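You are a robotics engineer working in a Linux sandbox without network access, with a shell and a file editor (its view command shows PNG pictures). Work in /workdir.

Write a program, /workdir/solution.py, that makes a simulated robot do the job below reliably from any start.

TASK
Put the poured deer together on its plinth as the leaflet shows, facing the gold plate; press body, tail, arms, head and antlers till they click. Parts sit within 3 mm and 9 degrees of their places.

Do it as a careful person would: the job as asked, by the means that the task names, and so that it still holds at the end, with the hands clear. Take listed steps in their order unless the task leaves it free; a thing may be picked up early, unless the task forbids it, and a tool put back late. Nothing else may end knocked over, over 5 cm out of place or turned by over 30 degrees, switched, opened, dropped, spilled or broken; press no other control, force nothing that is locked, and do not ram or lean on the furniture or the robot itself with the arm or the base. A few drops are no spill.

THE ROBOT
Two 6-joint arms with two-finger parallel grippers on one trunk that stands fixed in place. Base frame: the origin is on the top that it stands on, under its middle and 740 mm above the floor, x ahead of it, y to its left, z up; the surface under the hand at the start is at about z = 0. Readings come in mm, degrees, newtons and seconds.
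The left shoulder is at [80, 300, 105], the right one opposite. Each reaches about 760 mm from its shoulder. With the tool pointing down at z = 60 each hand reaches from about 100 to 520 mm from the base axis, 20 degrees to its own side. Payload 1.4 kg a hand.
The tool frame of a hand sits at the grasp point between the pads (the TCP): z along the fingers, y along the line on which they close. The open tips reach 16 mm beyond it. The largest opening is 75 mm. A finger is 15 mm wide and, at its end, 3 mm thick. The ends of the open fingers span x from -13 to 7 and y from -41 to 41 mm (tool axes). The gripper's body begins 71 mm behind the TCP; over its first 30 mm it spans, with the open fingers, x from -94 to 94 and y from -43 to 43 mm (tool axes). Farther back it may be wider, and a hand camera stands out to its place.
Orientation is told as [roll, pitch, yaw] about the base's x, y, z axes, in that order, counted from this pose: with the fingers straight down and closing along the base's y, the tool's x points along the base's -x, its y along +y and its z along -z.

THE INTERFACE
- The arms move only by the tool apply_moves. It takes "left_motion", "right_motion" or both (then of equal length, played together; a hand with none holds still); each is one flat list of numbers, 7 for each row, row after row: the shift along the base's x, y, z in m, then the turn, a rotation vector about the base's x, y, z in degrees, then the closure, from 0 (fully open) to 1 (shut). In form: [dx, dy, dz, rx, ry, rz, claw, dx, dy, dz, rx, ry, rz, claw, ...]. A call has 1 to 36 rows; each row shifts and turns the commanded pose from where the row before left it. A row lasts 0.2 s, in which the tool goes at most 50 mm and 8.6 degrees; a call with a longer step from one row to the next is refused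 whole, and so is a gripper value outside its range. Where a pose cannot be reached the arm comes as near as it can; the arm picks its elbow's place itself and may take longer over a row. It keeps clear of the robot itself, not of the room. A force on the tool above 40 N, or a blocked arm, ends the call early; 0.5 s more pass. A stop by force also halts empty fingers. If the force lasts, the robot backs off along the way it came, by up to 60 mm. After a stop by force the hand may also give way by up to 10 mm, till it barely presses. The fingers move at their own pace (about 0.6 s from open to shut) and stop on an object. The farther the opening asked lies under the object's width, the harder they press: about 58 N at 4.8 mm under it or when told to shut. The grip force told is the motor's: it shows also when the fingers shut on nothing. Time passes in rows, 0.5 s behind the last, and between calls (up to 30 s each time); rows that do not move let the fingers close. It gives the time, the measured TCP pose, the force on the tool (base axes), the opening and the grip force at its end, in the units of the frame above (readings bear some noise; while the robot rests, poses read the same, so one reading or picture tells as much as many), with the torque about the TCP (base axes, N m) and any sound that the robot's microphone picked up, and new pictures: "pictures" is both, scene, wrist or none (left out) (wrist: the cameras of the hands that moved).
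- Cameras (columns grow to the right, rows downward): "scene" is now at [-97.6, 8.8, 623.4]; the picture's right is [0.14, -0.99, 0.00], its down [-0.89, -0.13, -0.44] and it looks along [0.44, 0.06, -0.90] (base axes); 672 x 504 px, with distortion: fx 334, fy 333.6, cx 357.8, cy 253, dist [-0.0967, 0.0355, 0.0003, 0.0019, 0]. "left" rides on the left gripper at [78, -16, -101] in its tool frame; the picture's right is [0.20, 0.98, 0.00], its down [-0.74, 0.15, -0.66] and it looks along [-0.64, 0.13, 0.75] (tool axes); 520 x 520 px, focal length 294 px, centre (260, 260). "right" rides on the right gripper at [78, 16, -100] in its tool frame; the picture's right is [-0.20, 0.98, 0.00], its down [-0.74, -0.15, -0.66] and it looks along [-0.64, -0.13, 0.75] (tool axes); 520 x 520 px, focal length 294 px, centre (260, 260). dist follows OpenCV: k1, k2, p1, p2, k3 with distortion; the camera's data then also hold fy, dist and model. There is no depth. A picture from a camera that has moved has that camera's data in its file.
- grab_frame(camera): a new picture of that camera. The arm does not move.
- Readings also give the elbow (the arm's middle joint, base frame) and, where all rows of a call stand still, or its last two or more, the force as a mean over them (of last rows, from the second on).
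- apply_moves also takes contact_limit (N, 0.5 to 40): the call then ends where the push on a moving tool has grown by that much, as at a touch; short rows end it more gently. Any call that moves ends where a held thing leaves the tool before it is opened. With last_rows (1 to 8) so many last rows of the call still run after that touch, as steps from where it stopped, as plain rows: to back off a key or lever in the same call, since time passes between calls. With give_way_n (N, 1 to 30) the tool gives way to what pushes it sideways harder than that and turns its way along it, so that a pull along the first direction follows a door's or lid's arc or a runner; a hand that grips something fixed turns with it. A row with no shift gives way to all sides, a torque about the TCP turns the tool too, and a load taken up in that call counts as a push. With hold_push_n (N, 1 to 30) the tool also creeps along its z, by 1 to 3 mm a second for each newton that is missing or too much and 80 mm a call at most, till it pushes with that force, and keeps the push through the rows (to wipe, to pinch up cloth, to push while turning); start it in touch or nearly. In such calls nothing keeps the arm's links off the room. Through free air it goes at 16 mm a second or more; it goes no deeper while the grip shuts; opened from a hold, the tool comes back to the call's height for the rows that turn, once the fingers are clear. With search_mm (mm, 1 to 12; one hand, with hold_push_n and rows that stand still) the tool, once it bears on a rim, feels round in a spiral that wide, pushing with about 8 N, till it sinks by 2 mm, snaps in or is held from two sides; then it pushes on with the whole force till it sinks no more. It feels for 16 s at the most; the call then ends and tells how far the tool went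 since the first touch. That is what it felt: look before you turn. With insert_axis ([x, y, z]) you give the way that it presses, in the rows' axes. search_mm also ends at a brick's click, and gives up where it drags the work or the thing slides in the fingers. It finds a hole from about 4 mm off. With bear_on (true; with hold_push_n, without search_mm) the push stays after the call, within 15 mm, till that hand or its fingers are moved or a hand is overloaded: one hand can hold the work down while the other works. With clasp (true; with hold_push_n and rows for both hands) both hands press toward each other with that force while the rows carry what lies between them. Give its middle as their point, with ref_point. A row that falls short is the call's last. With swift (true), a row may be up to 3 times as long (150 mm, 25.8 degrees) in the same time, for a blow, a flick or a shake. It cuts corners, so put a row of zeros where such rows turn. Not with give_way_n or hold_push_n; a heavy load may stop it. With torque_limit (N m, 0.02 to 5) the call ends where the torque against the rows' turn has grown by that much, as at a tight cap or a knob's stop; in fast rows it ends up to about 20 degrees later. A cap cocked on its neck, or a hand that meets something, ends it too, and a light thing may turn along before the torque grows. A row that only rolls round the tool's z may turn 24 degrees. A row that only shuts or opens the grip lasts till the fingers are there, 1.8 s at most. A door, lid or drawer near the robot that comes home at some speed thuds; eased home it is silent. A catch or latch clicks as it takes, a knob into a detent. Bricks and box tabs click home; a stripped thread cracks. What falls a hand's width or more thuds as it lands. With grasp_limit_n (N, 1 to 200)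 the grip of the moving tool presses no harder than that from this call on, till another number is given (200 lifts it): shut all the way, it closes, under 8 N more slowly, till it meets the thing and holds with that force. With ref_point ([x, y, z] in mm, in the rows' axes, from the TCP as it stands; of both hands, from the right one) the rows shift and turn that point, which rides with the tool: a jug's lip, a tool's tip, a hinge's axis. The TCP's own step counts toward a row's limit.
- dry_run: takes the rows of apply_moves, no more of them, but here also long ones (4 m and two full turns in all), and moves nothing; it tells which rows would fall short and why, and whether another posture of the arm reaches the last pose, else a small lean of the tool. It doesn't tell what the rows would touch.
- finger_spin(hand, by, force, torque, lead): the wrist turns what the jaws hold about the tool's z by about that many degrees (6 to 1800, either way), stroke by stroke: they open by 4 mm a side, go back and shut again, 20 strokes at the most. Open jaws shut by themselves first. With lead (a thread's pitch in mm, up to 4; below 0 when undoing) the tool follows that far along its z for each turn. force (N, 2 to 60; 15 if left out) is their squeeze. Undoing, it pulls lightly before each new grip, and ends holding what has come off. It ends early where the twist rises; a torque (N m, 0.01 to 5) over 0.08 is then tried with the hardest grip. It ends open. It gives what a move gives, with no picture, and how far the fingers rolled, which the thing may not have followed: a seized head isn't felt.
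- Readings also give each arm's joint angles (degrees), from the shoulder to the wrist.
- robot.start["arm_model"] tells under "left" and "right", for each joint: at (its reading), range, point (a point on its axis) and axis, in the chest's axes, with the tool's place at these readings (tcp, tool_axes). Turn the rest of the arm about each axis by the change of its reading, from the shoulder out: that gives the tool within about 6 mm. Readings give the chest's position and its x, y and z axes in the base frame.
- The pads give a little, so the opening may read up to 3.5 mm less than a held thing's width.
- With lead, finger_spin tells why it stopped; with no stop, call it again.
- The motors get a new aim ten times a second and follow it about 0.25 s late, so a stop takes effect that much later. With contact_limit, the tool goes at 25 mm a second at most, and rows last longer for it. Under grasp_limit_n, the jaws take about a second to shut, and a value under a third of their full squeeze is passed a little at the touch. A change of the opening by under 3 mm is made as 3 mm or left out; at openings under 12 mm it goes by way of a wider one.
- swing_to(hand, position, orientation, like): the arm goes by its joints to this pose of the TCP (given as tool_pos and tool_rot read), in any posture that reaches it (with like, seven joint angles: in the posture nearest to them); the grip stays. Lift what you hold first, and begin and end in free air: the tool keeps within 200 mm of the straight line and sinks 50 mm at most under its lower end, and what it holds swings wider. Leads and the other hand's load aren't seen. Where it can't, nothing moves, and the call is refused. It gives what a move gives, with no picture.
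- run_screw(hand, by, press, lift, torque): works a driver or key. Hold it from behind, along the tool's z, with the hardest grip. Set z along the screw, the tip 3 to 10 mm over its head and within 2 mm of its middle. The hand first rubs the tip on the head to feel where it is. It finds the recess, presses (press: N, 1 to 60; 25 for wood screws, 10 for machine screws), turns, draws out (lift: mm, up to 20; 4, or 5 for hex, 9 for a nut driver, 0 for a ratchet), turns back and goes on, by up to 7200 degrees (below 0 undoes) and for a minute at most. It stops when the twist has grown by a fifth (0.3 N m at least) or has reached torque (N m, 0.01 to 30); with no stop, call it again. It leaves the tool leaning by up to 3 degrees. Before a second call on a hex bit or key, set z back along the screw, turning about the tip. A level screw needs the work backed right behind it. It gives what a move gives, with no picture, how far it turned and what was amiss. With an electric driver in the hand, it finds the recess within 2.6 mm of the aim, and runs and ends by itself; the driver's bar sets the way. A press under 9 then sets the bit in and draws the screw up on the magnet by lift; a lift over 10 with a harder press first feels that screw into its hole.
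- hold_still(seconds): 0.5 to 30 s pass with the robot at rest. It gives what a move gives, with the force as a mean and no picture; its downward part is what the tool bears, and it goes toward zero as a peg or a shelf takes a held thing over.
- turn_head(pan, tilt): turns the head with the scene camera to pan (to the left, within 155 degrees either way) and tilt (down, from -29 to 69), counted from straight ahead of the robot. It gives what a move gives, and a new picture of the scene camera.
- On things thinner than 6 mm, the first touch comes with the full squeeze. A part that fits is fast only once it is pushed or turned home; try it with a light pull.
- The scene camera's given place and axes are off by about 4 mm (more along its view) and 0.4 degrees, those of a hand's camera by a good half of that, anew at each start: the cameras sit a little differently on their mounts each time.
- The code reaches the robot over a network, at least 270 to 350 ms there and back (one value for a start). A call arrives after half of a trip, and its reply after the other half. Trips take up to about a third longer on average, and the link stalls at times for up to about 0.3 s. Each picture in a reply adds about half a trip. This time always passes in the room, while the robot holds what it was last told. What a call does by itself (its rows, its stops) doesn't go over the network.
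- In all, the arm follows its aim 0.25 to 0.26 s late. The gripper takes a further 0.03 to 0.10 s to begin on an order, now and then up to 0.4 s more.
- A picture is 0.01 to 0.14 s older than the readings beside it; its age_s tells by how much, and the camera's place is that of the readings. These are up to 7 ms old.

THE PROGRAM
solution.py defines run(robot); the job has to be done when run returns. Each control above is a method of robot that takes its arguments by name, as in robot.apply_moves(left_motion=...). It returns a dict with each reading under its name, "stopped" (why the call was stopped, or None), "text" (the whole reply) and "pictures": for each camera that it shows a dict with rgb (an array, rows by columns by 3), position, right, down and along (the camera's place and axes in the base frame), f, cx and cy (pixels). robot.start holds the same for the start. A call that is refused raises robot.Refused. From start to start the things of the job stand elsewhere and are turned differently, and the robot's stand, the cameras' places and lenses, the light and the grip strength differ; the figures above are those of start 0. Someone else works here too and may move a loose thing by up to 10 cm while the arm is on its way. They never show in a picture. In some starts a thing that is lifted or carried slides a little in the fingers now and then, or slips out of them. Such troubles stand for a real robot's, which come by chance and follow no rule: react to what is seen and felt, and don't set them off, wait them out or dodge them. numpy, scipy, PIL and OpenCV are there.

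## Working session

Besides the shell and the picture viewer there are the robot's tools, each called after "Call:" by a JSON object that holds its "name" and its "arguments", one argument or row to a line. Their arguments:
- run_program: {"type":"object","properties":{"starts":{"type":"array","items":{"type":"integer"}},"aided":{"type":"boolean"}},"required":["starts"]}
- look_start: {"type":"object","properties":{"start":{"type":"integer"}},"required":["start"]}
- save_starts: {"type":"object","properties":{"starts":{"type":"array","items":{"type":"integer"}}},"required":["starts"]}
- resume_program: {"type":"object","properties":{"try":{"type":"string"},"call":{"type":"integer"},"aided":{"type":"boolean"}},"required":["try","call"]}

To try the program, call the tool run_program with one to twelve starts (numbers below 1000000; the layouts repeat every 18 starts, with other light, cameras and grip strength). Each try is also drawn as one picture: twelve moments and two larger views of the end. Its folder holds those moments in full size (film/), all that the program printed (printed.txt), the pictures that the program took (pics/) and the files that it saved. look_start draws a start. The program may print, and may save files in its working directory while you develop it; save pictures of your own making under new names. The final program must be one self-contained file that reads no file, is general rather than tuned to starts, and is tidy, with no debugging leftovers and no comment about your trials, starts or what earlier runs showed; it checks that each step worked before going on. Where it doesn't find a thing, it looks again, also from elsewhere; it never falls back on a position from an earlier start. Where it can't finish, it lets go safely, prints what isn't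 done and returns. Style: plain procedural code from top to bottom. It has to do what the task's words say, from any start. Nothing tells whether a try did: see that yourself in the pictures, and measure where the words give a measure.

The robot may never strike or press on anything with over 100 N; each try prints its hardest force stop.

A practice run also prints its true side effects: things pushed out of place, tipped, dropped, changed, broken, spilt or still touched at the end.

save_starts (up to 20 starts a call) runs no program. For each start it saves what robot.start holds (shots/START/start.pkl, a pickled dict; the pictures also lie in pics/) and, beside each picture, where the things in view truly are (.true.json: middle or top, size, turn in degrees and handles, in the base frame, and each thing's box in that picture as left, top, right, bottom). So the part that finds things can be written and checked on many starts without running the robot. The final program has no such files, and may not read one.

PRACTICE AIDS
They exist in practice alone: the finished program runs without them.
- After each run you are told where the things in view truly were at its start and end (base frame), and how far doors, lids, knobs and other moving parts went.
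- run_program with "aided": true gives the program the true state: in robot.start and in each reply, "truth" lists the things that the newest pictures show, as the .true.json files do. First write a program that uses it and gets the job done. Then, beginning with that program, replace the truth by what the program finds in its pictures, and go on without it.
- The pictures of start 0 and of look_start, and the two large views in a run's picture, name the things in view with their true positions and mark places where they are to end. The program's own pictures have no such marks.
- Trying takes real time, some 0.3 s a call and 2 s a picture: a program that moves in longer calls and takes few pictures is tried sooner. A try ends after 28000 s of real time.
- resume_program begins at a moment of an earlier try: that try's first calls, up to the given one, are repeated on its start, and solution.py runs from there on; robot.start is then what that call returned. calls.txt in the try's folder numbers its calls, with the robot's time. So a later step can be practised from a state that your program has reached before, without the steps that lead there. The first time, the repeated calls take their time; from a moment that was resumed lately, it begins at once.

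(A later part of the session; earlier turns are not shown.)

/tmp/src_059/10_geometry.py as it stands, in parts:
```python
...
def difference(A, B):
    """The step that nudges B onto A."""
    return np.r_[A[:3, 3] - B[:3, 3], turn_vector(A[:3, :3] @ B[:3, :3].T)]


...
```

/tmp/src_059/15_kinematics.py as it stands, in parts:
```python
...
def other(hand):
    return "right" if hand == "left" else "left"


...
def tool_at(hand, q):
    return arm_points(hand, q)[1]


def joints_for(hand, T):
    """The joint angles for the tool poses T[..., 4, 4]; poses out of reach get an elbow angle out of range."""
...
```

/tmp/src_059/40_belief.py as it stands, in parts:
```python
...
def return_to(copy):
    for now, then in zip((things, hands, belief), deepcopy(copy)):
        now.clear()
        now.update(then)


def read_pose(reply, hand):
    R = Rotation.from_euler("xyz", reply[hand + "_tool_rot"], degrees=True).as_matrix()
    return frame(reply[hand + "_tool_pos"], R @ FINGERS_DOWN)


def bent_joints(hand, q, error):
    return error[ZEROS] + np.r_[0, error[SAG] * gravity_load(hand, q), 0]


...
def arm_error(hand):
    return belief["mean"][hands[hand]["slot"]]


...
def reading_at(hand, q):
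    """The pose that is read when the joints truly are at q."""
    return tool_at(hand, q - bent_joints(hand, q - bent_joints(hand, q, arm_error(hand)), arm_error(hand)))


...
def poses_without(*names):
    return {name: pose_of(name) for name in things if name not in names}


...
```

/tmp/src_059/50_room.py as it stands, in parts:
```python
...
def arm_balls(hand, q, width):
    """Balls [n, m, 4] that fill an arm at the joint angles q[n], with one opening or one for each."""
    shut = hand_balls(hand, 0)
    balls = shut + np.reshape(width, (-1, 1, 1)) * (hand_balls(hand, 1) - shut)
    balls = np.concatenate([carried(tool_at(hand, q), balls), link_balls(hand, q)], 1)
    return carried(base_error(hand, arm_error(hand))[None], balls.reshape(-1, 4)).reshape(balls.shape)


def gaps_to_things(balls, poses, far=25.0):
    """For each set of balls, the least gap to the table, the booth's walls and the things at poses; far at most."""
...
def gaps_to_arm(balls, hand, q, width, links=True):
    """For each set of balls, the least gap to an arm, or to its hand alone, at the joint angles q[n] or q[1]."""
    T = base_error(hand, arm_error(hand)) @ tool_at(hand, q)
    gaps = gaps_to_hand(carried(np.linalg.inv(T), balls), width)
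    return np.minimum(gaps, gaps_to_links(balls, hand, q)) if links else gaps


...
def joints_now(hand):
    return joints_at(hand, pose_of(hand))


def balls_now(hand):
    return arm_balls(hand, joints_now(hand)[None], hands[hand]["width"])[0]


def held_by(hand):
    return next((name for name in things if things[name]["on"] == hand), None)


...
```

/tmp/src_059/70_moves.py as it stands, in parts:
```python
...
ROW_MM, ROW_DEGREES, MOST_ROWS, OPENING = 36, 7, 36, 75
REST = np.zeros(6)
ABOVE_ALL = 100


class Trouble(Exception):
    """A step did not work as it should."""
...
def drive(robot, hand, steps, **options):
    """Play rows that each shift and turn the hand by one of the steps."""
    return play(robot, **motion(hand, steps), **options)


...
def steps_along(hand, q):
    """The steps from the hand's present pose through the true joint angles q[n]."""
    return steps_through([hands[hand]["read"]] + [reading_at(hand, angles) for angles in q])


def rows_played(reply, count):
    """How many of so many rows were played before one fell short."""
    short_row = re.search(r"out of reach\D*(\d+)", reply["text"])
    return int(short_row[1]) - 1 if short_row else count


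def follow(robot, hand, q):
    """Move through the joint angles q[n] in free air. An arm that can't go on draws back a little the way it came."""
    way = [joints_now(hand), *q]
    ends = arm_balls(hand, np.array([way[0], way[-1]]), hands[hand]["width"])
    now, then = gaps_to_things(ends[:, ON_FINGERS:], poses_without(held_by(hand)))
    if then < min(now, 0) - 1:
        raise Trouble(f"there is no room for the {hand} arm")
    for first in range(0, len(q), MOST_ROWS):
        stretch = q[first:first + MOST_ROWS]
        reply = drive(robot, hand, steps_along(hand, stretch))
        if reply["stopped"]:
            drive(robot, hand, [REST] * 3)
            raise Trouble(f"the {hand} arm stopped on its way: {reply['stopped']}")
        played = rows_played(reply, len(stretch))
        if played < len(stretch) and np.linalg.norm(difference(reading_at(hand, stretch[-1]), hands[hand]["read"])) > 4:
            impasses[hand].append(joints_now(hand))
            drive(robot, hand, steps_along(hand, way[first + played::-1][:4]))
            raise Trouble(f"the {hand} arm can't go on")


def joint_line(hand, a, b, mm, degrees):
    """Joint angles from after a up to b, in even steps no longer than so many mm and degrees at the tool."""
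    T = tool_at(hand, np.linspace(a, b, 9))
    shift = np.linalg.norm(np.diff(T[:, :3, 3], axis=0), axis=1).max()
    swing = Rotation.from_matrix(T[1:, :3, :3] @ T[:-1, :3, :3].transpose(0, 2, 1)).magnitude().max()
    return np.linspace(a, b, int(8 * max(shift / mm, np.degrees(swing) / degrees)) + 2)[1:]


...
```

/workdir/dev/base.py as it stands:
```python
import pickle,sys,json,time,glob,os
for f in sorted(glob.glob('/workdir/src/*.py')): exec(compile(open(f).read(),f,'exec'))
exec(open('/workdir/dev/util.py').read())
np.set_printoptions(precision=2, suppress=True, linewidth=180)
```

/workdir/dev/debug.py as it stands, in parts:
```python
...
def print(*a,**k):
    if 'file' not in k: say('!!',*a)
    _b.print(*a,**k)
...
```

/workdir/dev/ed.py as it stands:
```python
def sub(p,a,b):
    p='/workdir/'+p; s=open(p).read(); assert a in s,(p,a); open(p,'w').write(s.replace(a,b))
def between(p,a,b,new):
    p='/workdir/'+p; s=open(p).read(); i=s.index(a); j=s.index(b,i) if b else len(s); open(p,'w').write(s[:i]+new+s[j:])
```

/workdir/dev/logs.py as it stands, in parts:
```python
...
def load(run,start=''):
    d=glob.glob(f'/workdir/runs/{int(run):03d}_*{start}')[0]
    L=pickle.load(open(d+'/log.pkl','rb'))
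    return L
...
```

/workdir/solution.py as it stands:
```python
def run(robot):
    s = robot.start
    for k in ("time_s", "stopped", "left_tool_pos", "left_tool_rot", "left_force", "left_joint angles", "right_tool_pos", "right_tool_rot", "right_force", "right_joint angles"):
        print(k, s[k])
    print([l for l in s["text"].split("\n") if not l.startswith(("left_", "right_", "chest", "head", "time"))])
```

View /workdir/view/a.png

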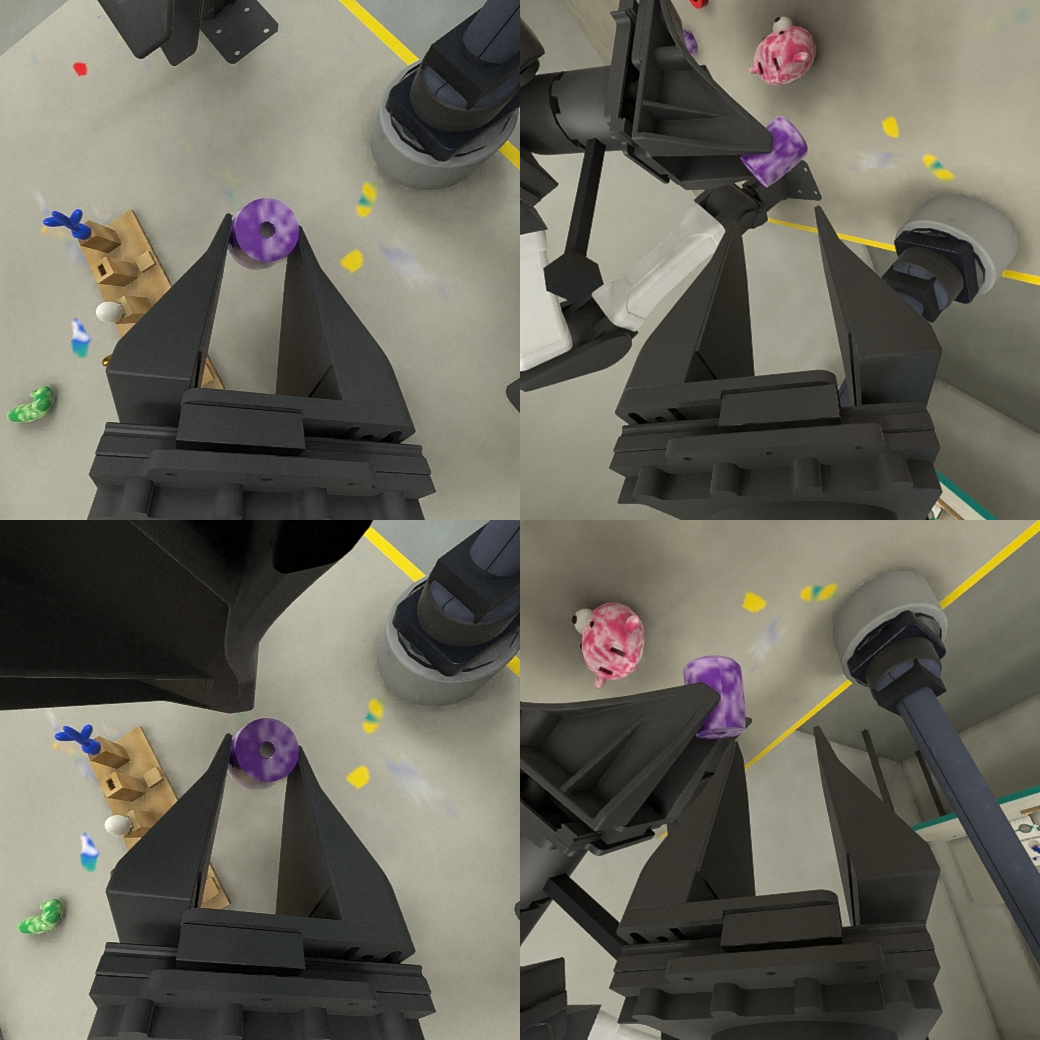

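```bash
cd /workdir && cat src/50_room.py && cat dev/debug.py && cat dev/mk.sh dev/final.sh && ls runs | sed 's/_start.*//' | uniq -c | tr '\n' ' '
```

```text
# ---------------------------------------------------------------- keeping clear

BOOTH = (790, 670)
# Balls that fill the trunk's foot and the left arm's: x, y, z, radius.
FEET = np.array([(16, 11, 32, 38), (4, 5, 80, 31), (55, 300, 75, 58)] + [
    (x, 300 + side * y, 44, 22) for x, y in ((35, 92), (61, 98), (81, 89), (88, 70), (88, 45)) for side in BOTH])
# Balls by which the robot keeps its right hand clear of itself: the same, and the share of the opening that adds to y.
GUARDS = np.array([(93, 31, -110, 0, 0), (83, 15, -107, 13, 0), (28, 7, -105, 12, 0), (-57, 0, -87, 39, 0), (-44, 0, -174, 29, 0)] + [
    (x, side * y, z, radius, side * share) for side in BOTH for x, y, z, radius, share in (
        (4, 2, 14, 1, 0.5), (-8, 2, 14, 1, 0.5), (-11, -3, -20, 18, 0.5), (-43, 7, -47, 18, 0.5), (-84, 14, -59, 11, 0.5),
        (-3, 11, -53, 14, 0.5), (-72, 24, -70, 22, 0))])


def distance_field(shape):
    """A grid of distances from a shape, below zero inside it."""
    step = max(2.0, np.ptp(shape["corners"], axis=0).max() / 70)
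    low, high = shape["corners"].min(0) - 14, shape["corners"].max(0) + 14 + step
    grid = np.stack(np.meshgrid(*[np.arange(a, b, step) for a, b in zip(low, high)], indexing="ij"), -1).astype(np.float32)
    values = np.full(grid.shape[:3], np.inf, np.float32)
    for piece in shape["pieces"]:
        if piece["planes"] is not None:
            planes = piece["planes"].astype(np.float32)
            for layer, points in zip(values, grid):
                np.minimum(layer, (points @ planes[:, :3].T + planes[:, 3]).max(-1), out=layer)
    return {"low": low, "high": grid[-1, -1, -1], "step": step, "values": values}


FIELDS = {name: distance_field(shape) for name, shape in {**SHAPES, "finger": FINGERS[1], "wrist": WRIST}.items()}


def distance_to(name, local):
    """How far points [n, 3] in a shape's own frame are from it."""
    field = FIELDS[name]
    inside = np.clip(local, field["low"], field["high"])
    near = map_coordinates(field["values"], ((inside - field["low"]) / field["step"]).T, order=1, mode="nearest")
    return np.where(near > 0, np.hypot(near, np.linalg.norm(local - inside, axis=1)), near)


def carried(T, balls):
    """Balls [m, 4] or [n, m, 4] as the poses T[n] place them."""
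    centres = balls[..., :3] @ T[:, :3, :3].transpose(0, 2, 1) + T[:, None, :3, 3]
    return np.concatenate([centres, np.broadcast_to(balls[..., 3:], centres.shape[:2] + (1,))], -1)


def link_balls(hand, q):
    shoulder, elbow, forearm_end, wrist = np.moveaxis(arm_points(hand, q)[0], 1, 0)
    plane = about(2, -SIDE[hand] * q[:, 0])
    forearm = plane @ about(1, q[:, 1] + q[:, 2])
    knuckle, motor = elbow - 60 * forearm[..., 0], wrist + 70 * (plane @ about(1, q[:, 1:4].sum(1) - 180))[..., 0]
    chain = [(shoulder + (elbow - shoulder) * t, radius) for t, radius in ((0.3, 48), (0.55, 46), (0.8, 52), (1, 55))]
    chain += [(knuckle, 55)] + [(elbow + forearm @ (-50, 35 * side, 22), 45) for side in BOTH]
    chain += [(knuckle + (forearm_end - knuckle) * t, 46) for t in (0.25, 0.5, 0.75, 1)] + [(motor, 31)]
    return np.stack([np.c_[centre, np.full(len(q), radius)] for centre, radius in chain], 1)


def arm_balls(hand, q, width):
    """Balls [n, m, 4] that fill an arm at the joint angles q[n], with one opening or one for each."""
    shut = hand_balls(hand, 0)
    balls = shut + np.reshape(width, (-1, 1, 1)) * (hand_balls(hand, 1) - shut)
    balls = np.concatenate([carried(tool_at(hand, q), balls), link_balls(hand, q)], 1)
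    return carried(base_error(hand, arm_error(hand))[None], balls.reshape(-1, 4)).reshape(balls.shape)


def gaps_to_things(balls, poses, far=25.0):
    """For each set of balls, the least gap to the table, the booth's walls and the things at poses; far at most."""
    centres, radii = balls[..., :3].reshape(-1, 3), balls[..., 3].ravel()
    gaps = np.minimum(np.minimum.reduce([centres[:, 2], BOOTH[0] - centres[:, 0], BOOTH[1] - np.abs(centres[:, 1])]) - radii, far)
    for name, pose in poses.items():
        corners = apply(pose, SHAPES[name]["corners"])
        low, high = corners.min(0) - far, corners.max(0) + far
        near = np.flatnonzero(centres[:, 2] - radii < high[2])
        near = near[((centres[near] + radii[near, None] > low) & (centres[near] - radii[near, None] < high)).all(1)]
        if len(near):
            gaps[near] = np.minimum(gaps[near], distance_to(name, apply(inverse(pose), centres[near])) - radii[near])
    return gaps.reshape(balls.shape[:2]).min(1)


def gaps_between(balls, others):
    """For each set of balls, the least gap to the other balls [n, k, 4] or [1, k, 4]."""
    return np.min([(np.linalg.norm(balls[..., :3] - ball[:, None, :3], axis=-1) - balls[..., 3] - ball[:, 3:]).min(1)
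                   for ball in np.moveaxis(others, 1, 0)], axis=0)


def gaps_to_hand(balls, width):
    """For each set of balls, given in a tool's frame, the least gap to that hand."""
    x, y, z, radius = np.moveaxis(balls, -1, 0)
    beside = np.stack([x, np.abs(y) - np.reshape(width, (-1, 1)) / 2, z], -1)
    gaps = np.minimum(distance_to("finger", beside.reshape(-1, 3)), distance_to("wrist", balls[..., :3].reshape(-1, 3)) - 6)
    return (gaps.reshape(x.shape) - radius).min(1)


def gaps_to_links(balls, hand, q):
    """For each set of balls, the least gap to an arm's links at the joint angles q[n] or q[1], less the robot's margin."""
    links = link_balls(hand, q)
    links[:, 4:, 3] += 14
    return np.minimum(gaps_between(balls, links), gaps_between(balls, np.array([[(*arm_base(hand), 62)]])))


def gaps_to_arm(balls, hand, q, width, links=True):
    """For each set of balls, the least gap to an arm, or to its hand alone, at the joint angles q[n] or q[1]."""
    T = base_error(hand, arm_error(hand)) @ tool_at(hand, q)
    gaps = gaps_to_hand(carried(np.linalg.inv(T), balls), width)
    return np.minimum(gaps, gaps_to_links(balls, hand, q)) if links else gaps


def gaps_to_robot(hand, q, width, partner_at, load=np.zeros((0, 4))):
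    """How far an arm and its load are from the trunk, the feet and the other arm's links, by the readings as the robot goes."""
    q = q - arm_error(hand)[ZEROS]
    guards = (GUARDS[:, :4] + np.reshape(width, (-1, 1, 1)) * GUARDS[:, 4:] * (0, 1, 0, 0)) * (1, -SIDE[hand], 1, 1)
    T = tool_at(hand, q)
    balls = np.concatenate([carried(T, guards), carried(T, load), link_balls(hand, q)[:, 3:]], 1)
    x, y, z, radius = np.moveaxis(balls, -1, 0)
    pole = np.hypot(x - 32 + z / 3, y) - 21
    plate = np.sqrt(sum(np.maximum(off, 0) ** 2 for off in (np.abs(x - 60) - 35, np.abs(np.abs(y) - 300) - 100, z - 20)))
    return np.minimum.reduce([(np.minimum(pole, plate) - radius).min(1), gaps_to_links(balls, other(hand), partner_at[None]),
                              gaps_between(np.stack([x, np.abs(y), z, radius], -1), FEET[None])])


def padded(balls):
    """The balls with a margin that grows with their size."""
    return np.concatenate([balls[..., :3], balls[..., 3:] + 0.25 * np.minimum(balls[..., 3:], 20)], -1)


def joints_now(hand):
    return joints_at(hand, pose_of(hand))


def balls_now(hand):
    return arm_balls(hand, joints_now(hand)[None], hands[hand]["width"])[0]


def held_by(hand):
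    return next((name for name in things if things[name]["on"] == hand), None)


def free_gaps(hand, q, width):
    """At each of the joint angles q[n], the least gap between the arm with its load and all else, as things stand."""
    name, partner, load = held_by(hand), other(hand), np.zeros((0, 4))
    if name:
        points = apply(things[name]["pose"], skin(name)[::max(len(skin(name)) // 150, 1)])
        load = np.c_[points, np.full(len(points), 0.5)]
    T = base_error(hand, arm_error(hand)) @ tool_at(hand, q)
    balls = np.concatenate([padded(arm_balls(hand, q, width)), carried(T, load)], 1)
    return np.minimum.reduce([gaps_to_things(balls, poses_without(name)),
                              0.6 * gaps_to_robot(hand, q, width, joints_now(partner), load[::3]),
                              gaps_to_arm(balls, partner, joints_now(partner)[None], hands[partner]["width"], links=False)])
# ---- development hooks
import pickle as _pickle, time as _time, copy as _copy, traceback as _tb
np.set_printoptions(precision=1, suppress=True, linewidth=200)
DBG={'calls':0,'truth':[], 'log':[], 'reply':None,'t0':_time.time()}
_out=open('out.txt','w')
def say(*a): print(f"[{DBG['calls']}]",*a,file=_out,flush=True)
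import builtins as _b
def print(*a,**k):
    if 'file' not in k: say('!!',*a)
    _b.print(*a,**k)
class _Spy:
    def __init__(s,robot): s._r=robot; s.start=robot.start; s.Refused=robot.Refused
    def __getattr__(s,k):
        f=getattr(s._r,k)
        def g(**kw):
            r=f(**kw); DBG['calls']+=1
            if k=='apply_moves': DBG['reply']=r
            DBG.setdefault('moves',[]).append((DBG['calls'],k,kw,{a:b for a,b in r.items() if a not in ('pictures',)}))
            if r.get('truth'): DBG['truth']=r['truth']
            for c,p in (r.get('pictures') or {}).items(): DBG.setdefault('pics',{})[c]=(DBG['calls'],{a:(cv2.imencode('.png',b)[1] if a=='rgb' else b) for a,b in p.items()})
            extra=[l for l in r['text'].split('\n') if not l.startswith(('truth','The true','picture','left_','right_','time_s','chest','head pan','left joints','right joints','stops so far')) and l.strip()]
            txt=' | '.join(extra).replace('the force on the tool changed by as much as was asked; the commanded pose now lies on the row\'s line, as far along as the tool got','touch')
            if k!='grab_frame' and txt : say('  ~',txt[:200])
            return r
        return g
def snapshot(): return _copy.deepcopy((things,hands,belief))
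def restore(s):
    for a,b in zip((things,hands,belief),_copy.deepcopy(s)): a.clear(); a.update(b)
def short(n): return n if n in HANDS else ''.join(w[:2] for w in n.split()) if ' ' in n else n[:4]
def _slim(s):
    s[2]['cov']=s[2]['cov'].astype(np.float64); return s
def hook(name,before=None,after=None):
    f=globals()[name]
    def g(*a,**k):
        x=before(*a,**k) if before else None
        r=f(*a,**k)
        if after: after(r,x,*a,**k)
        return r
    g.__name__=name; globals()[name]=g
def _after_study(met,before,views,*a,**k):
    if DBG.get('replay') or a: return
    DBG['log'].append({'call':DBG['calls'],'pics':{h:DBG['pics'][h] for h in views},'before':before,'after':snapshot(),'truth':DBG['truth'],'met':met})
    say('look',''.join(h[0] for h in views),' '.join(f'{short(n)}:{100*s.mean():.0f}' for n,s in met.items() if len(s)))
hook('study',lambda *a,**k:snapshot(),_after_study)
def _plan(p,t,name,shunned):
    if p is None: say('plan',name,None); return
    tilt=lambda P:int(angle_between((P@p['grasp'])[:3,2],-UP))
    say('plan',name,p['hand'],'to',p.get('to','PRESS'),round(p['cost'],1),'pad',apply(p['grasp'],(-1,0,9)).round(0),'tilt',tilt(pose_of(name)),
        tilt(pose_of(p['to'])@p['pose']) if p.get('to','left') not in HANDS else '',f'{_time.process_time()-t:.0f}s')
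for _n in ('plan_carry','plan_press'): hook(_n,lambda *a:_time.process_time(),_plan)
hook('plan_shove',None,lambda p,x,name,shunned:say('plan_shove',name,p and (p['hand'],p['shift'],round(p['cost'],1))))
def _F(hand): return DBG['reply'].get(hand+'_force')
hook('lower',lambda robot,hand,goal:say('above',difference(pose_of(hand),goal(0))),lambda r,x,robot,hand,goal:say('down',difference(pose_of(hand),goal(0)),'F',_F(hand)))
hook('grip',lambda robot,hand,name,grasp,width:difference(pose_of(hand),pose_of(name)@grasp),lambda r,x,robot,hand,name,grasp,width:say('grip',name,x,round(width,1),hands[hand]['width']))
def _after_lean(r,x,robot,hand,point,before,after,rows,**k):
    say('  lean',round(float(after[1])),'F',r[0].get(hand+'_force'),'w',hands[hand]['width'],'drift',r[2],'moved',difference(pose_of(hand),DBG['p0']))
hook('lean_on',None,_after_lean)
for _n in ('push_down','wiggle'): hook(_n,lambda robot,hand,*a:DBG.update(p0=pose_of(hand)))
def _after_take(met,x,views,names):
    if len(names)==1 and len(views)==2 and 'link_arms' in [f.name for f in _tb.extract_stack()]:
        DBG['log'].append({'call':DBG['calls'],'pics':{h:DBG['pics'][h] for h in views},'before':x,'after':snapshot(),'truth':DBG['truth'],'met':met})
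        say('link',{k:round(v.mean(),2) for k,v in met.items()})
hook('take_in',lambda *a:snapshot(),_after_take)
hook('leave',None,lambda r,x,robot,hand,name,on,c:say('left',name,'on',on,difference(things[name]['pose'],PLACES[name][1]) if name in PLACES and on==PLACES[name][0] else ''))
hook('inspect_in_rack',None,lambda r,x,robot,name:say('rack',name,r,things[name]['pose'][:3,3],turn_vector(things[name]['pose'])))
hook('seek',lambda robot,name:say('seek',name))
def _slid(r,x,views):
    for n,T in x.items():
        d=difference(things[n]['pose'],T)
        if share_of(r,n)<0.8 or np.linalg.norm(d)>6: say('held',n,'%.2f'%share_of(r,n),'moved',d)
hook('study_with_loads',lambda views:{held_by(h):things[held_by(h)]['pose'].copy() for h in views if held_by(h)},_slid)

def _scene(v,x,robot): DBG.setdefault('scenes',[]).append((DBG['calls'],snapshot(),DBG['pics']['scene'][1]))
hook('scene_view',None,_scene)
def _pre_again(before,views,name,pose): DBG['replay']=True
def _post_again(r,x,before,views,name,pose):
    DBG['replay']=False; say('  again',name,r[0].round(2).tolist(),'up',pose_of(name)[2,:3].round(2).tolist(),'moved',difference(pose_of(name),pose))
hook('study_again',_pre_again,_post_again)
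def _hv(views,x,robot,*c):
    if {'inspect_fallen','clues'}&{f.name for f in _tb.extract_stack()}:
        DBG['log'].append({'call':DBG['calls'],'pics':{h:DBG['pics'][h] for h in views},'before':snapshot(),'after':snapshot(),'truth':DBG['truth'],'met':{},'fallen':True})
hook('hand_views',None,_hv)
hook('settle_on_pose',None,lambda r,x,before,views,name:say('  settled',len(views),'fit %.2f lead %.2f'%r))
hook('bore_vote',None,lambda r,x,view,T:say('  bore %.2f'%r))
def _pre_fallen(robot,name,clue): say('clue',name,middle_of(name,pose_of(name)),None if clue is None else clue.get('hand','scene')); return _time.process_time()
def _after_fallen(r,t,robot,name,clue):
    tr=[(x['centre'],x.get('tilt'),x.get('yaw')) for x in DBG['truth'] if kind_of(name) in x['name'] and np.linalg.norm(np.array(x['centre'])-middle_of(name,pose_of(name)))<40]
    say('FALLEN',name,r,middle_of(name,pose_of(name)),'up',pose_of(name)[2,:3].round(2).tolist(),'tilt',int(angle_between(pose_of(name)[:3,2],UP)),'low',round(apply(pose_of(name),SHAPES[name]['corners'])[:,2].min(),1),things[name]['on'],'truth',tr,f'{_time.process_time()-t:.0f}s')
hook('inspect_fallen',_pre_fallen,_after_fallen)
def dump():
    _pickle.dump(DBG['log'],open('log.pkl','wb'))
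    _pickle.dump(DBG['moves'],open('moves.pkl','wb'))
    _pickle.dump(DBG.get('scenes'),open('scenes.pkl','wb'))
    say('real time',int(_time.time()-DBG['t0']),'cpu',int(_time.process_time()),'MB',__import__('resource').getrusage(0).ru_maxrss//1024)
hook('withdraw',lambda robot:say('END collar',difference(things['collar']['pose'],PLACES['collar'][1]) if 'collar' in things else None))
#!/bin/bash
cd /workdir; cat src/*.py dev/debug.py dev/$1.py > solution.py; python -m py_compile solution.py && wc -l solution.py
#!/bin/bash
cd /workdir; python - <<'P'
import glob
open('solution.py','w').write('\n\n\n'.join(open(f).read().strip('\n') for f in sorted(glob.glob('src/*.py')))+'\n')
P
python -m py_compile solution.py && wc -l solution.py
      1 002       1 003       1 004       1 005       1 006       1 007       1 008       1 009       1 010       1 011       2 012       2 013       2 014       4 015       2 016       2 017       1 018       1 019       1 020       1 021       4 022       1 023       1 024       1 025       6 026       3 027       6 028       6 029      12 030      12 031       6 032       4 033       6 034       4 035      12 036      12 037      12 038      12 039      12 045      12 046      12 047      12 048       1 049       1 050       1 051       1 052       1 053       1 054       1 055       1 056      12 057      12 058      12 059       1 060       1 061       1 062       1 063 
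```

```bash
cd /workdir && cat > /tmp/b.py <<'EOF'
import pickle,glob,numpy as np
F=[];big=[]
for d in sorted(glob.glob('/workdir/runs/04[5-8]_*')+glob.glob('/workdir/runs/05[78]_*')):
    try: m=pickle.load(open(d+'/moves.pkl','rb'))
    except Exception as e: continue
    prev={'left':0,'right':0}
    for c,k,kw,r in m:
        if k!='apply_moves': continue
        for h in ('left','right'):
            f=np.linalg.norm(r[h+'_force'])
            rows=kw.get(h+'_motion')
            if rows is not None and 'contact_limit' not in kw and 'grasp_limit_n' not in kw:
                a=np.array(rows).reshape(-1,7); L=np.linalg.norm(a[:,:3].sum(0))*1000
                if L>25:
                    F.append(f)
                    if f>9: big.append((d[-12:],c,h,len(a),round(L),round(f,1),round(prev[h],1)))
            prev[h]=f
F=np.array(F);print(len(F),np.percentile(F,[50,90,99,99.9,100]).round(1));print(len(big));print(*big[:60],sep='\n')
EOF
python /tmp/b.py; grep -h "plan .* to \(left\|right\)" runs/04[5-8]_*/out.txt runs/05[78]_*/out.txt | awk '{print $3,$4}' | sort | uniq -c | sort -rn | head -20
```

```text
9635 [1.1 2.3 5.  7.  9.3]
1
('057_start336', 325, 'right', 4, 28, np.float64(9.3), np.float64(1.3))
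    125 orange arm
    122 green arm
     34 gold antler
     32 blue antler
      8 collar right
      6 collar left
      6 body left
      4 body right
      3 head right
```

```bash
cd /workdir && grep -H "held" runs/04[5-8]_*/out.txt runs/05[78]_*/out.txt | python -c "
import sys,re,numpy as np
for l in sys.stdin:
    v=np.array(re.search(r'moved \[(.*)\]',l)[1].split(),float)
    if np.linalg.norm(v[3:])>14: print(l.strip()[5:150])
" | head -60; cat dev/sim.py | head -120
```

```text
exec(open('/workdir/dev/base.py').read())
def walk(name,rng,noise=1.0):
    """follow plans with noisy grasps; returns text"""
    txt=''; shunned=[]
    def jit(): return rng.normal(0,1,6)*(0.5,0.1,0.5,0.6,1.0,0.6)*noise
    for k in range(12):
        t0=time.time(); p=plan_carry(name,shunned); dt=time.time()-t0
        if p is None: return txt+' FAIL'
        ti=lambda P:int(angle_between((P@p['grasp'])[:3,2],-UP))
        if dt>25: txt+=f'[{dt:.0f}s]'
        if things[name]['on'] not in HANDS:
            txt+=f" ({p['cost']:.0f}){p['hand'][0].upper()}{ti(pose_of(name))}"
            place_thing(name,p['hand'],nudged(inverse(p['grasp']),jit()),np.ones(6)); things[name]['width']=p['width']; continue
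        if p['to'] in HANDS:
            place_thing(name,p['to'],nudged(inverse(p['hold']),jit()),np.ones(6)); things[name]['width']=p['span']; txt+='>'+p['to'][0].upper(); continue
        done=p['to']==PLACES[name][0]
        txt+=f">{'' if done else (p['to'] or 'table')[0]}{ti(pose_of(p['to'])@p['pose'])}"+('^' if done and p['pose'][2,3]>PLACES[name][1][2,3]+1 else '')
        place_thing(name,p['to'],p['pose'],np.ones(6))
        if done:
            if txt[-1]=='^' and kind_of(name) in CATCH:
                p=plan_press(name,[]); txt+=' NOPRESS' if p is None else f" p{p['hand'][0].upper()}{ti(pose_of(name))}({p['cost']:.0f})"
            return txt
    return txt+' LOOP'
def setup(s,rng=None):
    st=pickle.load(open(f'/workdir/shots/{s}/start.pkl','rb')); start_belief(st)
    for n,(on,T) in truth_all(start_truth(s)).items(): place_thing(n,on,T,np.ones(6))
    for n in ('body','first leg','second leg'):
        if n not in things: place_thing(n,None,standing(650,500),np.ones(6))
    if rng is not None:
        for h in HANDS: belief['mean'][hands[h]['slot'][:12]]=rng.normal(0,1,12)*ARM_DOUBT[:12]*0.8
if __name__=='__main__':
  for s in map(int,sys.argv[2:]):
    rng=np.random.default_rng(s+100*int(sys.argv[1])); setup(s,rng); line=[]; t0=time.time()
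    c0=assembly_cost(pose_of('plinth')); p=plan_plinth(); head=f'{c0:.0f}'
    if p: head+=f"->{assembly_cost(p['pose']):.0f} {difference(p['pose'],pose_of('plinth'))[[0,1,5]].round()} {int(time.time()-t0)}s"; place_thing('plinth',None,p['pose'],np.ones(6))
    for name in PLACES:
        if name in things and pose_of(name)[0,3]!=650: line.append(''.join(w[:2] for w in name.split())+walk(name,rng))
        place_thing(name,*PLACES[name],np.ones(6))
    print(s,head,'|'.join(line),int(time.time()-t0),flush=True)Traceback (most recent call last):
  File "<string>", line 4, in <module>
    v=np.array(re.search(r'moved \[(.*)\]',l)[1].split(),float)
               ~~~~~~~~~~~~~~~~~~~~~~~~~~~~~~^^^
TypeError: 'NoneType' object is not subscriptable
```

```bash
cd /workdir && cat src/*.py > solution.py && cat >> solution.py <<'EOF'


def run(robot):
    np.set_printoptions(precision=1, suppress=True)
    def tell(r):
        print(r["right_joint angles"], r["right_force"], [l for l in r["text"].split("\n") if not l.startswith(("left_", "right_", "chest", "head", "time", "right joints", "left joints"))])
    r = robot.start
    tell(r)
    def go(r, q):
        T = read_pose(r, "right")
        s = difference(tool_at("right", q), T)
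        r = robot.apply_moves(right_motion=[*(s[:3] / 1000), *s[3:], 0.5])
        tell(r)
        return r
    q = joints_for("right", read_pose(r, "right")); print(q)
    r = go(r, q + (0, -1, 0, 0, 0, 0))
    q = joints_for("right", read_pose(r, "right")); print(q)
    q[3] = 86
    r = go(r, q)
    for i in range(3):
        q = joints_for("right", read_pose(r, "right"))
        r = go(r, q + (0, -2, 0, 0, 0, 0))
EOF
```

```text
(no output)
```

Call:
{"name": "resume_program", "arguments": {
  "try": "059_start368",
  "call": 140
}}

```text
start 368: the program ran to its end; ended at 449 s after 5 calls; force stops 1, the hardest at 40 N; side effects: deer leg0 is still touched; picture: runs/064_start368/film.png
truly, at the start (base frame, mm): figure plinth middle [371.0, 162.0, 32.0], turned 173.0 degrees; deer leg middle [293.0, 345.0, 18.0], turned 11.0 degrees; bell collar middle [326.0, 263.0, 6.0], turned 120.0 degrees; deer body middle [470.0, 365.0, 37.0], turned -139.0 degrees; deer head middle [223.0, 134.0, 23.0], turned 82.0 degrees; deer tail middle [319.0, -25.0, 51.0], turned -93.0 degrees; deer arm middle [487.0, 220.0, 10.0], turned 134.0 degrees; antler middle [310.0, 17.0, 61.0], turned 177.0 degrees; deer arm middle [465.0, -14.0, 10.0], turned -129.0 degrees; antler middle [304.0, -109.0, 61.0], turned -3.0 degrees; figure parts rack middle [315.0, -25.0, 22.0], turned -93.0 degrees; deer leaflet middle [656.0, 103.0, 133.0], turned -91.0 degrees
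truly, at the end (base frame, mm): figure plinth middle [371.0, 162.0, 32.0], turned 173.0 degrees; deer leg middle [330.0, 498.0, 485.0], turned -59.0 degrees; deer leg middle [293.0, 345.0, 18.0], turned 11.0 degrees; bell collar middle [326.0, 263.0, 6.0], turned 120.0 degrees; deer body middle [470.0, 365.0, 37.0], turned -139.0 degrees; deer head middle [223.0, 134.0, 23.0], turned 82.0 degrees; deer tail middle [319.0, -25.0, 51.0], turned -93.0 degrees; deer arm middle [487.0, 220.0, 10.0], turned 134.0 degrees; deer arm middle [465.0, -14.0, 10.0], turned -129.0 degrees; antler middle [304.0, -109.0, 61.0], turned -3.0 degrees; figure parts rack middle [315.0, -25.0, 22.0], turned -93.0 degrees
[62.5, 17.9, 0.0, 67.9, 88.4, 64.7, -70.9] [-0.5, 1.3, 0.6] ['stops so far: 1, the hardest at 40 N']
[ 62.5  18.   67.9  88.5  64.7 -70.9]
[62.5, 17.9, 0.0, 67.9, 88.4, 64.7, -70.9] [-0.3, -0.7, 0.4] ['right hand out of reach, approached as far as the arm can: row 1 (row 1: joint 4 at its end (1 is at the shoulder); short by 6.0 mm and 1.0 degrees)', 'stops so far: 1, the hardest at 40 N']
[ 62.5  18.   67.9  88.5  64.7 -70.9]
[62.6, 19.3, 0.0, 67.0, 87.5, 64.8, -70.5] [-0.9, 0.6, -0.3] ['stops so far: 1, the hardest at 40 N']
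[62.3, 18.1, 0.0, 66.3, 87.9, 64.8, -70.8] [-0.7, -0.6, -0.8] ['stops so far: 1, the hardest at 40 N']
[62.4, 15.5, 0.0, 66.7, 87.5, 64.8, -70.7] [0.6, 1.3, 1.2] ['stops so far: 1, the hardest at 40 N']
[62.4, 14.1, 0.0, 66.3, 87.9, 65.0, -70.6] [-0.8, -1.2, -0.9] ['stops so far: 1, the hardest at 40 N']
```

```bash
cd /workdir && export OMP_NUM_THREADS=1 OPENBLAS_NUM_THREADS=1 && cat > /tmp/c.py <<'EOF'
exec(open('/workdir/dev/base.py').read())
G=[];R=[]
for d in sorted(glob.glob('/workdir/runs/04[78]_*')+glob.glob('/workdir/runs/05[78]_*')):
    try: L=pickle.load(open(d+'/log.pkl','rb'))
    except Exception: continue
    for e in L:
        if len(e['pics'])<2: continue
        return_to(e['after'])
        g=[gaps_to_arm(balls_now(h)[None],other(h),joints_now(other(h))[None],hands[other(h)]['width'],links=False)[0] for h in HANDS]
        G.append((min(g),d[-12:],e['call']))
        for n in things:
            b=e['before'][0].get(n)
            if b and things[n]['on'] in HANDS and b['on']==things[n]['on']:
                R.append((np.linalg.norm(difference(things[n]['pose'],b['pose'])[3:]),n,d[-12:],e['call']))
G.sort(); print(len(G)); print(*[(round(g,1),d,c) for g,d,c in G[:15]],sep='\n')
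R.sort(reverse=True); print(*[(round(r[0],1),)+r[1:] for r in R[:12]],sep='\n')
EOF
python /tmp/c.py
```

```text
1489
(np.float64(-0.2), '058_start347', 385)
(np.float64(0.5), '047_start303', 397)
(np.float64(0.8), '047_start311', 414)
(np.float64(1.0), '058_start357', 308)
(np.float64(1.1), '057_start344', 647)
(np.float64(1.5), '058_start357', 580)
(np.float64(1.5), '047_start302', 293)
(np.float64(1.6), '057_start339', 337)
(np.float64(1.6), '058_start352', 552)
(np.float64(1.8), '058_start351', 203)
(np.float64(1.9), '057_start341', 496)
(np.float64(1.9), '057_start342', 261)
(np.float64(2.0), '047_start316', 507)
(np.float64(2.4), '047_start301', 305)
(np.float64(2.5), '047_start283', 356)
(np.float64(9.4), 'orange arm', '057_start338', 261)
(np.float64(8.4), 'collar', '047_start311', 408)
(np.float64(7.5), 'collar', '058_start347', 379)
(np.float64(4.7), 'gold antler', '057_start341', 503)
(np.float64(3.8), 'orange arm', '058_start349', 216)
(np.float64(3.7), 'green arm', '047_start316', 346)
(np.float64(3.7), 'orange arm', '047_start309', 274)
(np.float64(3.5), 'gold antler', '058_start349', 422)
(np.float64(3.3), 'green arm', '047_start303', 337)
(np.float64(3.2), 'orange arm', '047_start313', 311)
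(np.float64(3.2), 'orange arm', '047_start300', 272)
(np.float64(3.1), 'gold antler', '047_start303', 513)
```

```bash
cd /workdir && python - <<'EOF'
import cv2,numpy as np
ims=[cv2.imread(f'/workdir/runs/059_start368/pics/{n:03d}_left.png')[130:390,130:390] for n in (105,107,112,117,122)]
cv2.imwrite('/workdir/view/a.png',np.hstack(ims))
EOF
cat dev/ed.py
```

```text
def sub(p,a,b):
    p='/workdir/'+p; s=open(p).read(); assert a in s,(p,a); open(p,'w').write(s.replace(a,b))
def between(p,a,b,new):
    p='/workdir/'+p; s=open(p).read(); i=s.index(a); j=s.index(b,i) if b else len(s); open(p,'w').write(s[:i]+new+s[j:])
```

View /workdir/view/a.png

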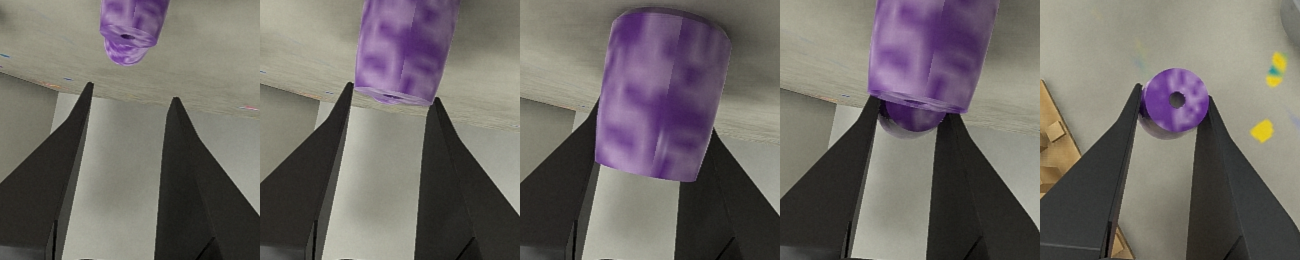

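```bash
cd /workdir && python - <<'EOF'
exec(open('/workdir/dev/ed.py').read())
sub('src/70_moves.py','''ABOVE_ALL = 100
''','''ABOVE_ALL = 100
OFF_STOPS = np.array([180, 180, 180, 86, 180, 116])  # no move can start while the wrist stands at a stop
''')
between('src/70_moves.py','def follow(','def joint_line','''def check_goal(hand, q):
    """Make sure that the arm would not end up in a thing, but for its fingers, nor in the other hand."""
    ends, partner = arm_balls(hand, np.array([joints_now(hand), q]), hands[hand]["width"]), other(hand)
    to_partner = gaps_to_arm(ends, partner, joints_now(partner)[None], hands[partner]["width"], links=False)
    for now, then in (gaps_to_things(ends[:, ON_FINGERS:], poses_without(held_by(hand))), to_partner + 2):
        if then < min(now, 0) - 1:
            raise Trouble(f"there is no room for the {hand} arm")


def follow(robot, hand, q):
    """Move through the joint angles q[n] in free air. An arm that can't go on draws back a little the way it came."""
    check_goal(hand, q[-1])
    way = [joints_now(hand), *q]
    for first in range(0, len(q), MOST_ROWS):
        stretch = q[first:first + MOST_ROWS]
        reply = drive(robot, hand, steps_along(hand, stretch))
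        if reply["stopped"]:
            drive(robot, hand, [REST] * 3)
            raise Trouble(f"the {hand} arm stopped on its way: {reply['stopped']}")
        played = rows_played(reply, len(stretch))
        if played < len(stretch) and np.linalg.norm(difference(reading_at(hand, stretch[-1]), hands[hand]["read"])) > 4:
            impasses[hand].append(joints_now(hand))
            bent = bent_joints(hand, joints_now(hand), arm_error(hand))
            drive(robot, hand, steps_along(hand, np.clip(way[first + played::-1][:4], bent - OFF_STOPS, bent + OFF_STOPS)))
            raise Trouble(f"the {hand} arm can't go on")


''')
EOF
cat dev/full.py; dev/mk.sh full
```

```text
_run=run
def run(robot):
    try: _run(_Spy(robot))
    except Exception: say(_tb.format_exc()); raise
    finally: dump()
3011 solution.py
```

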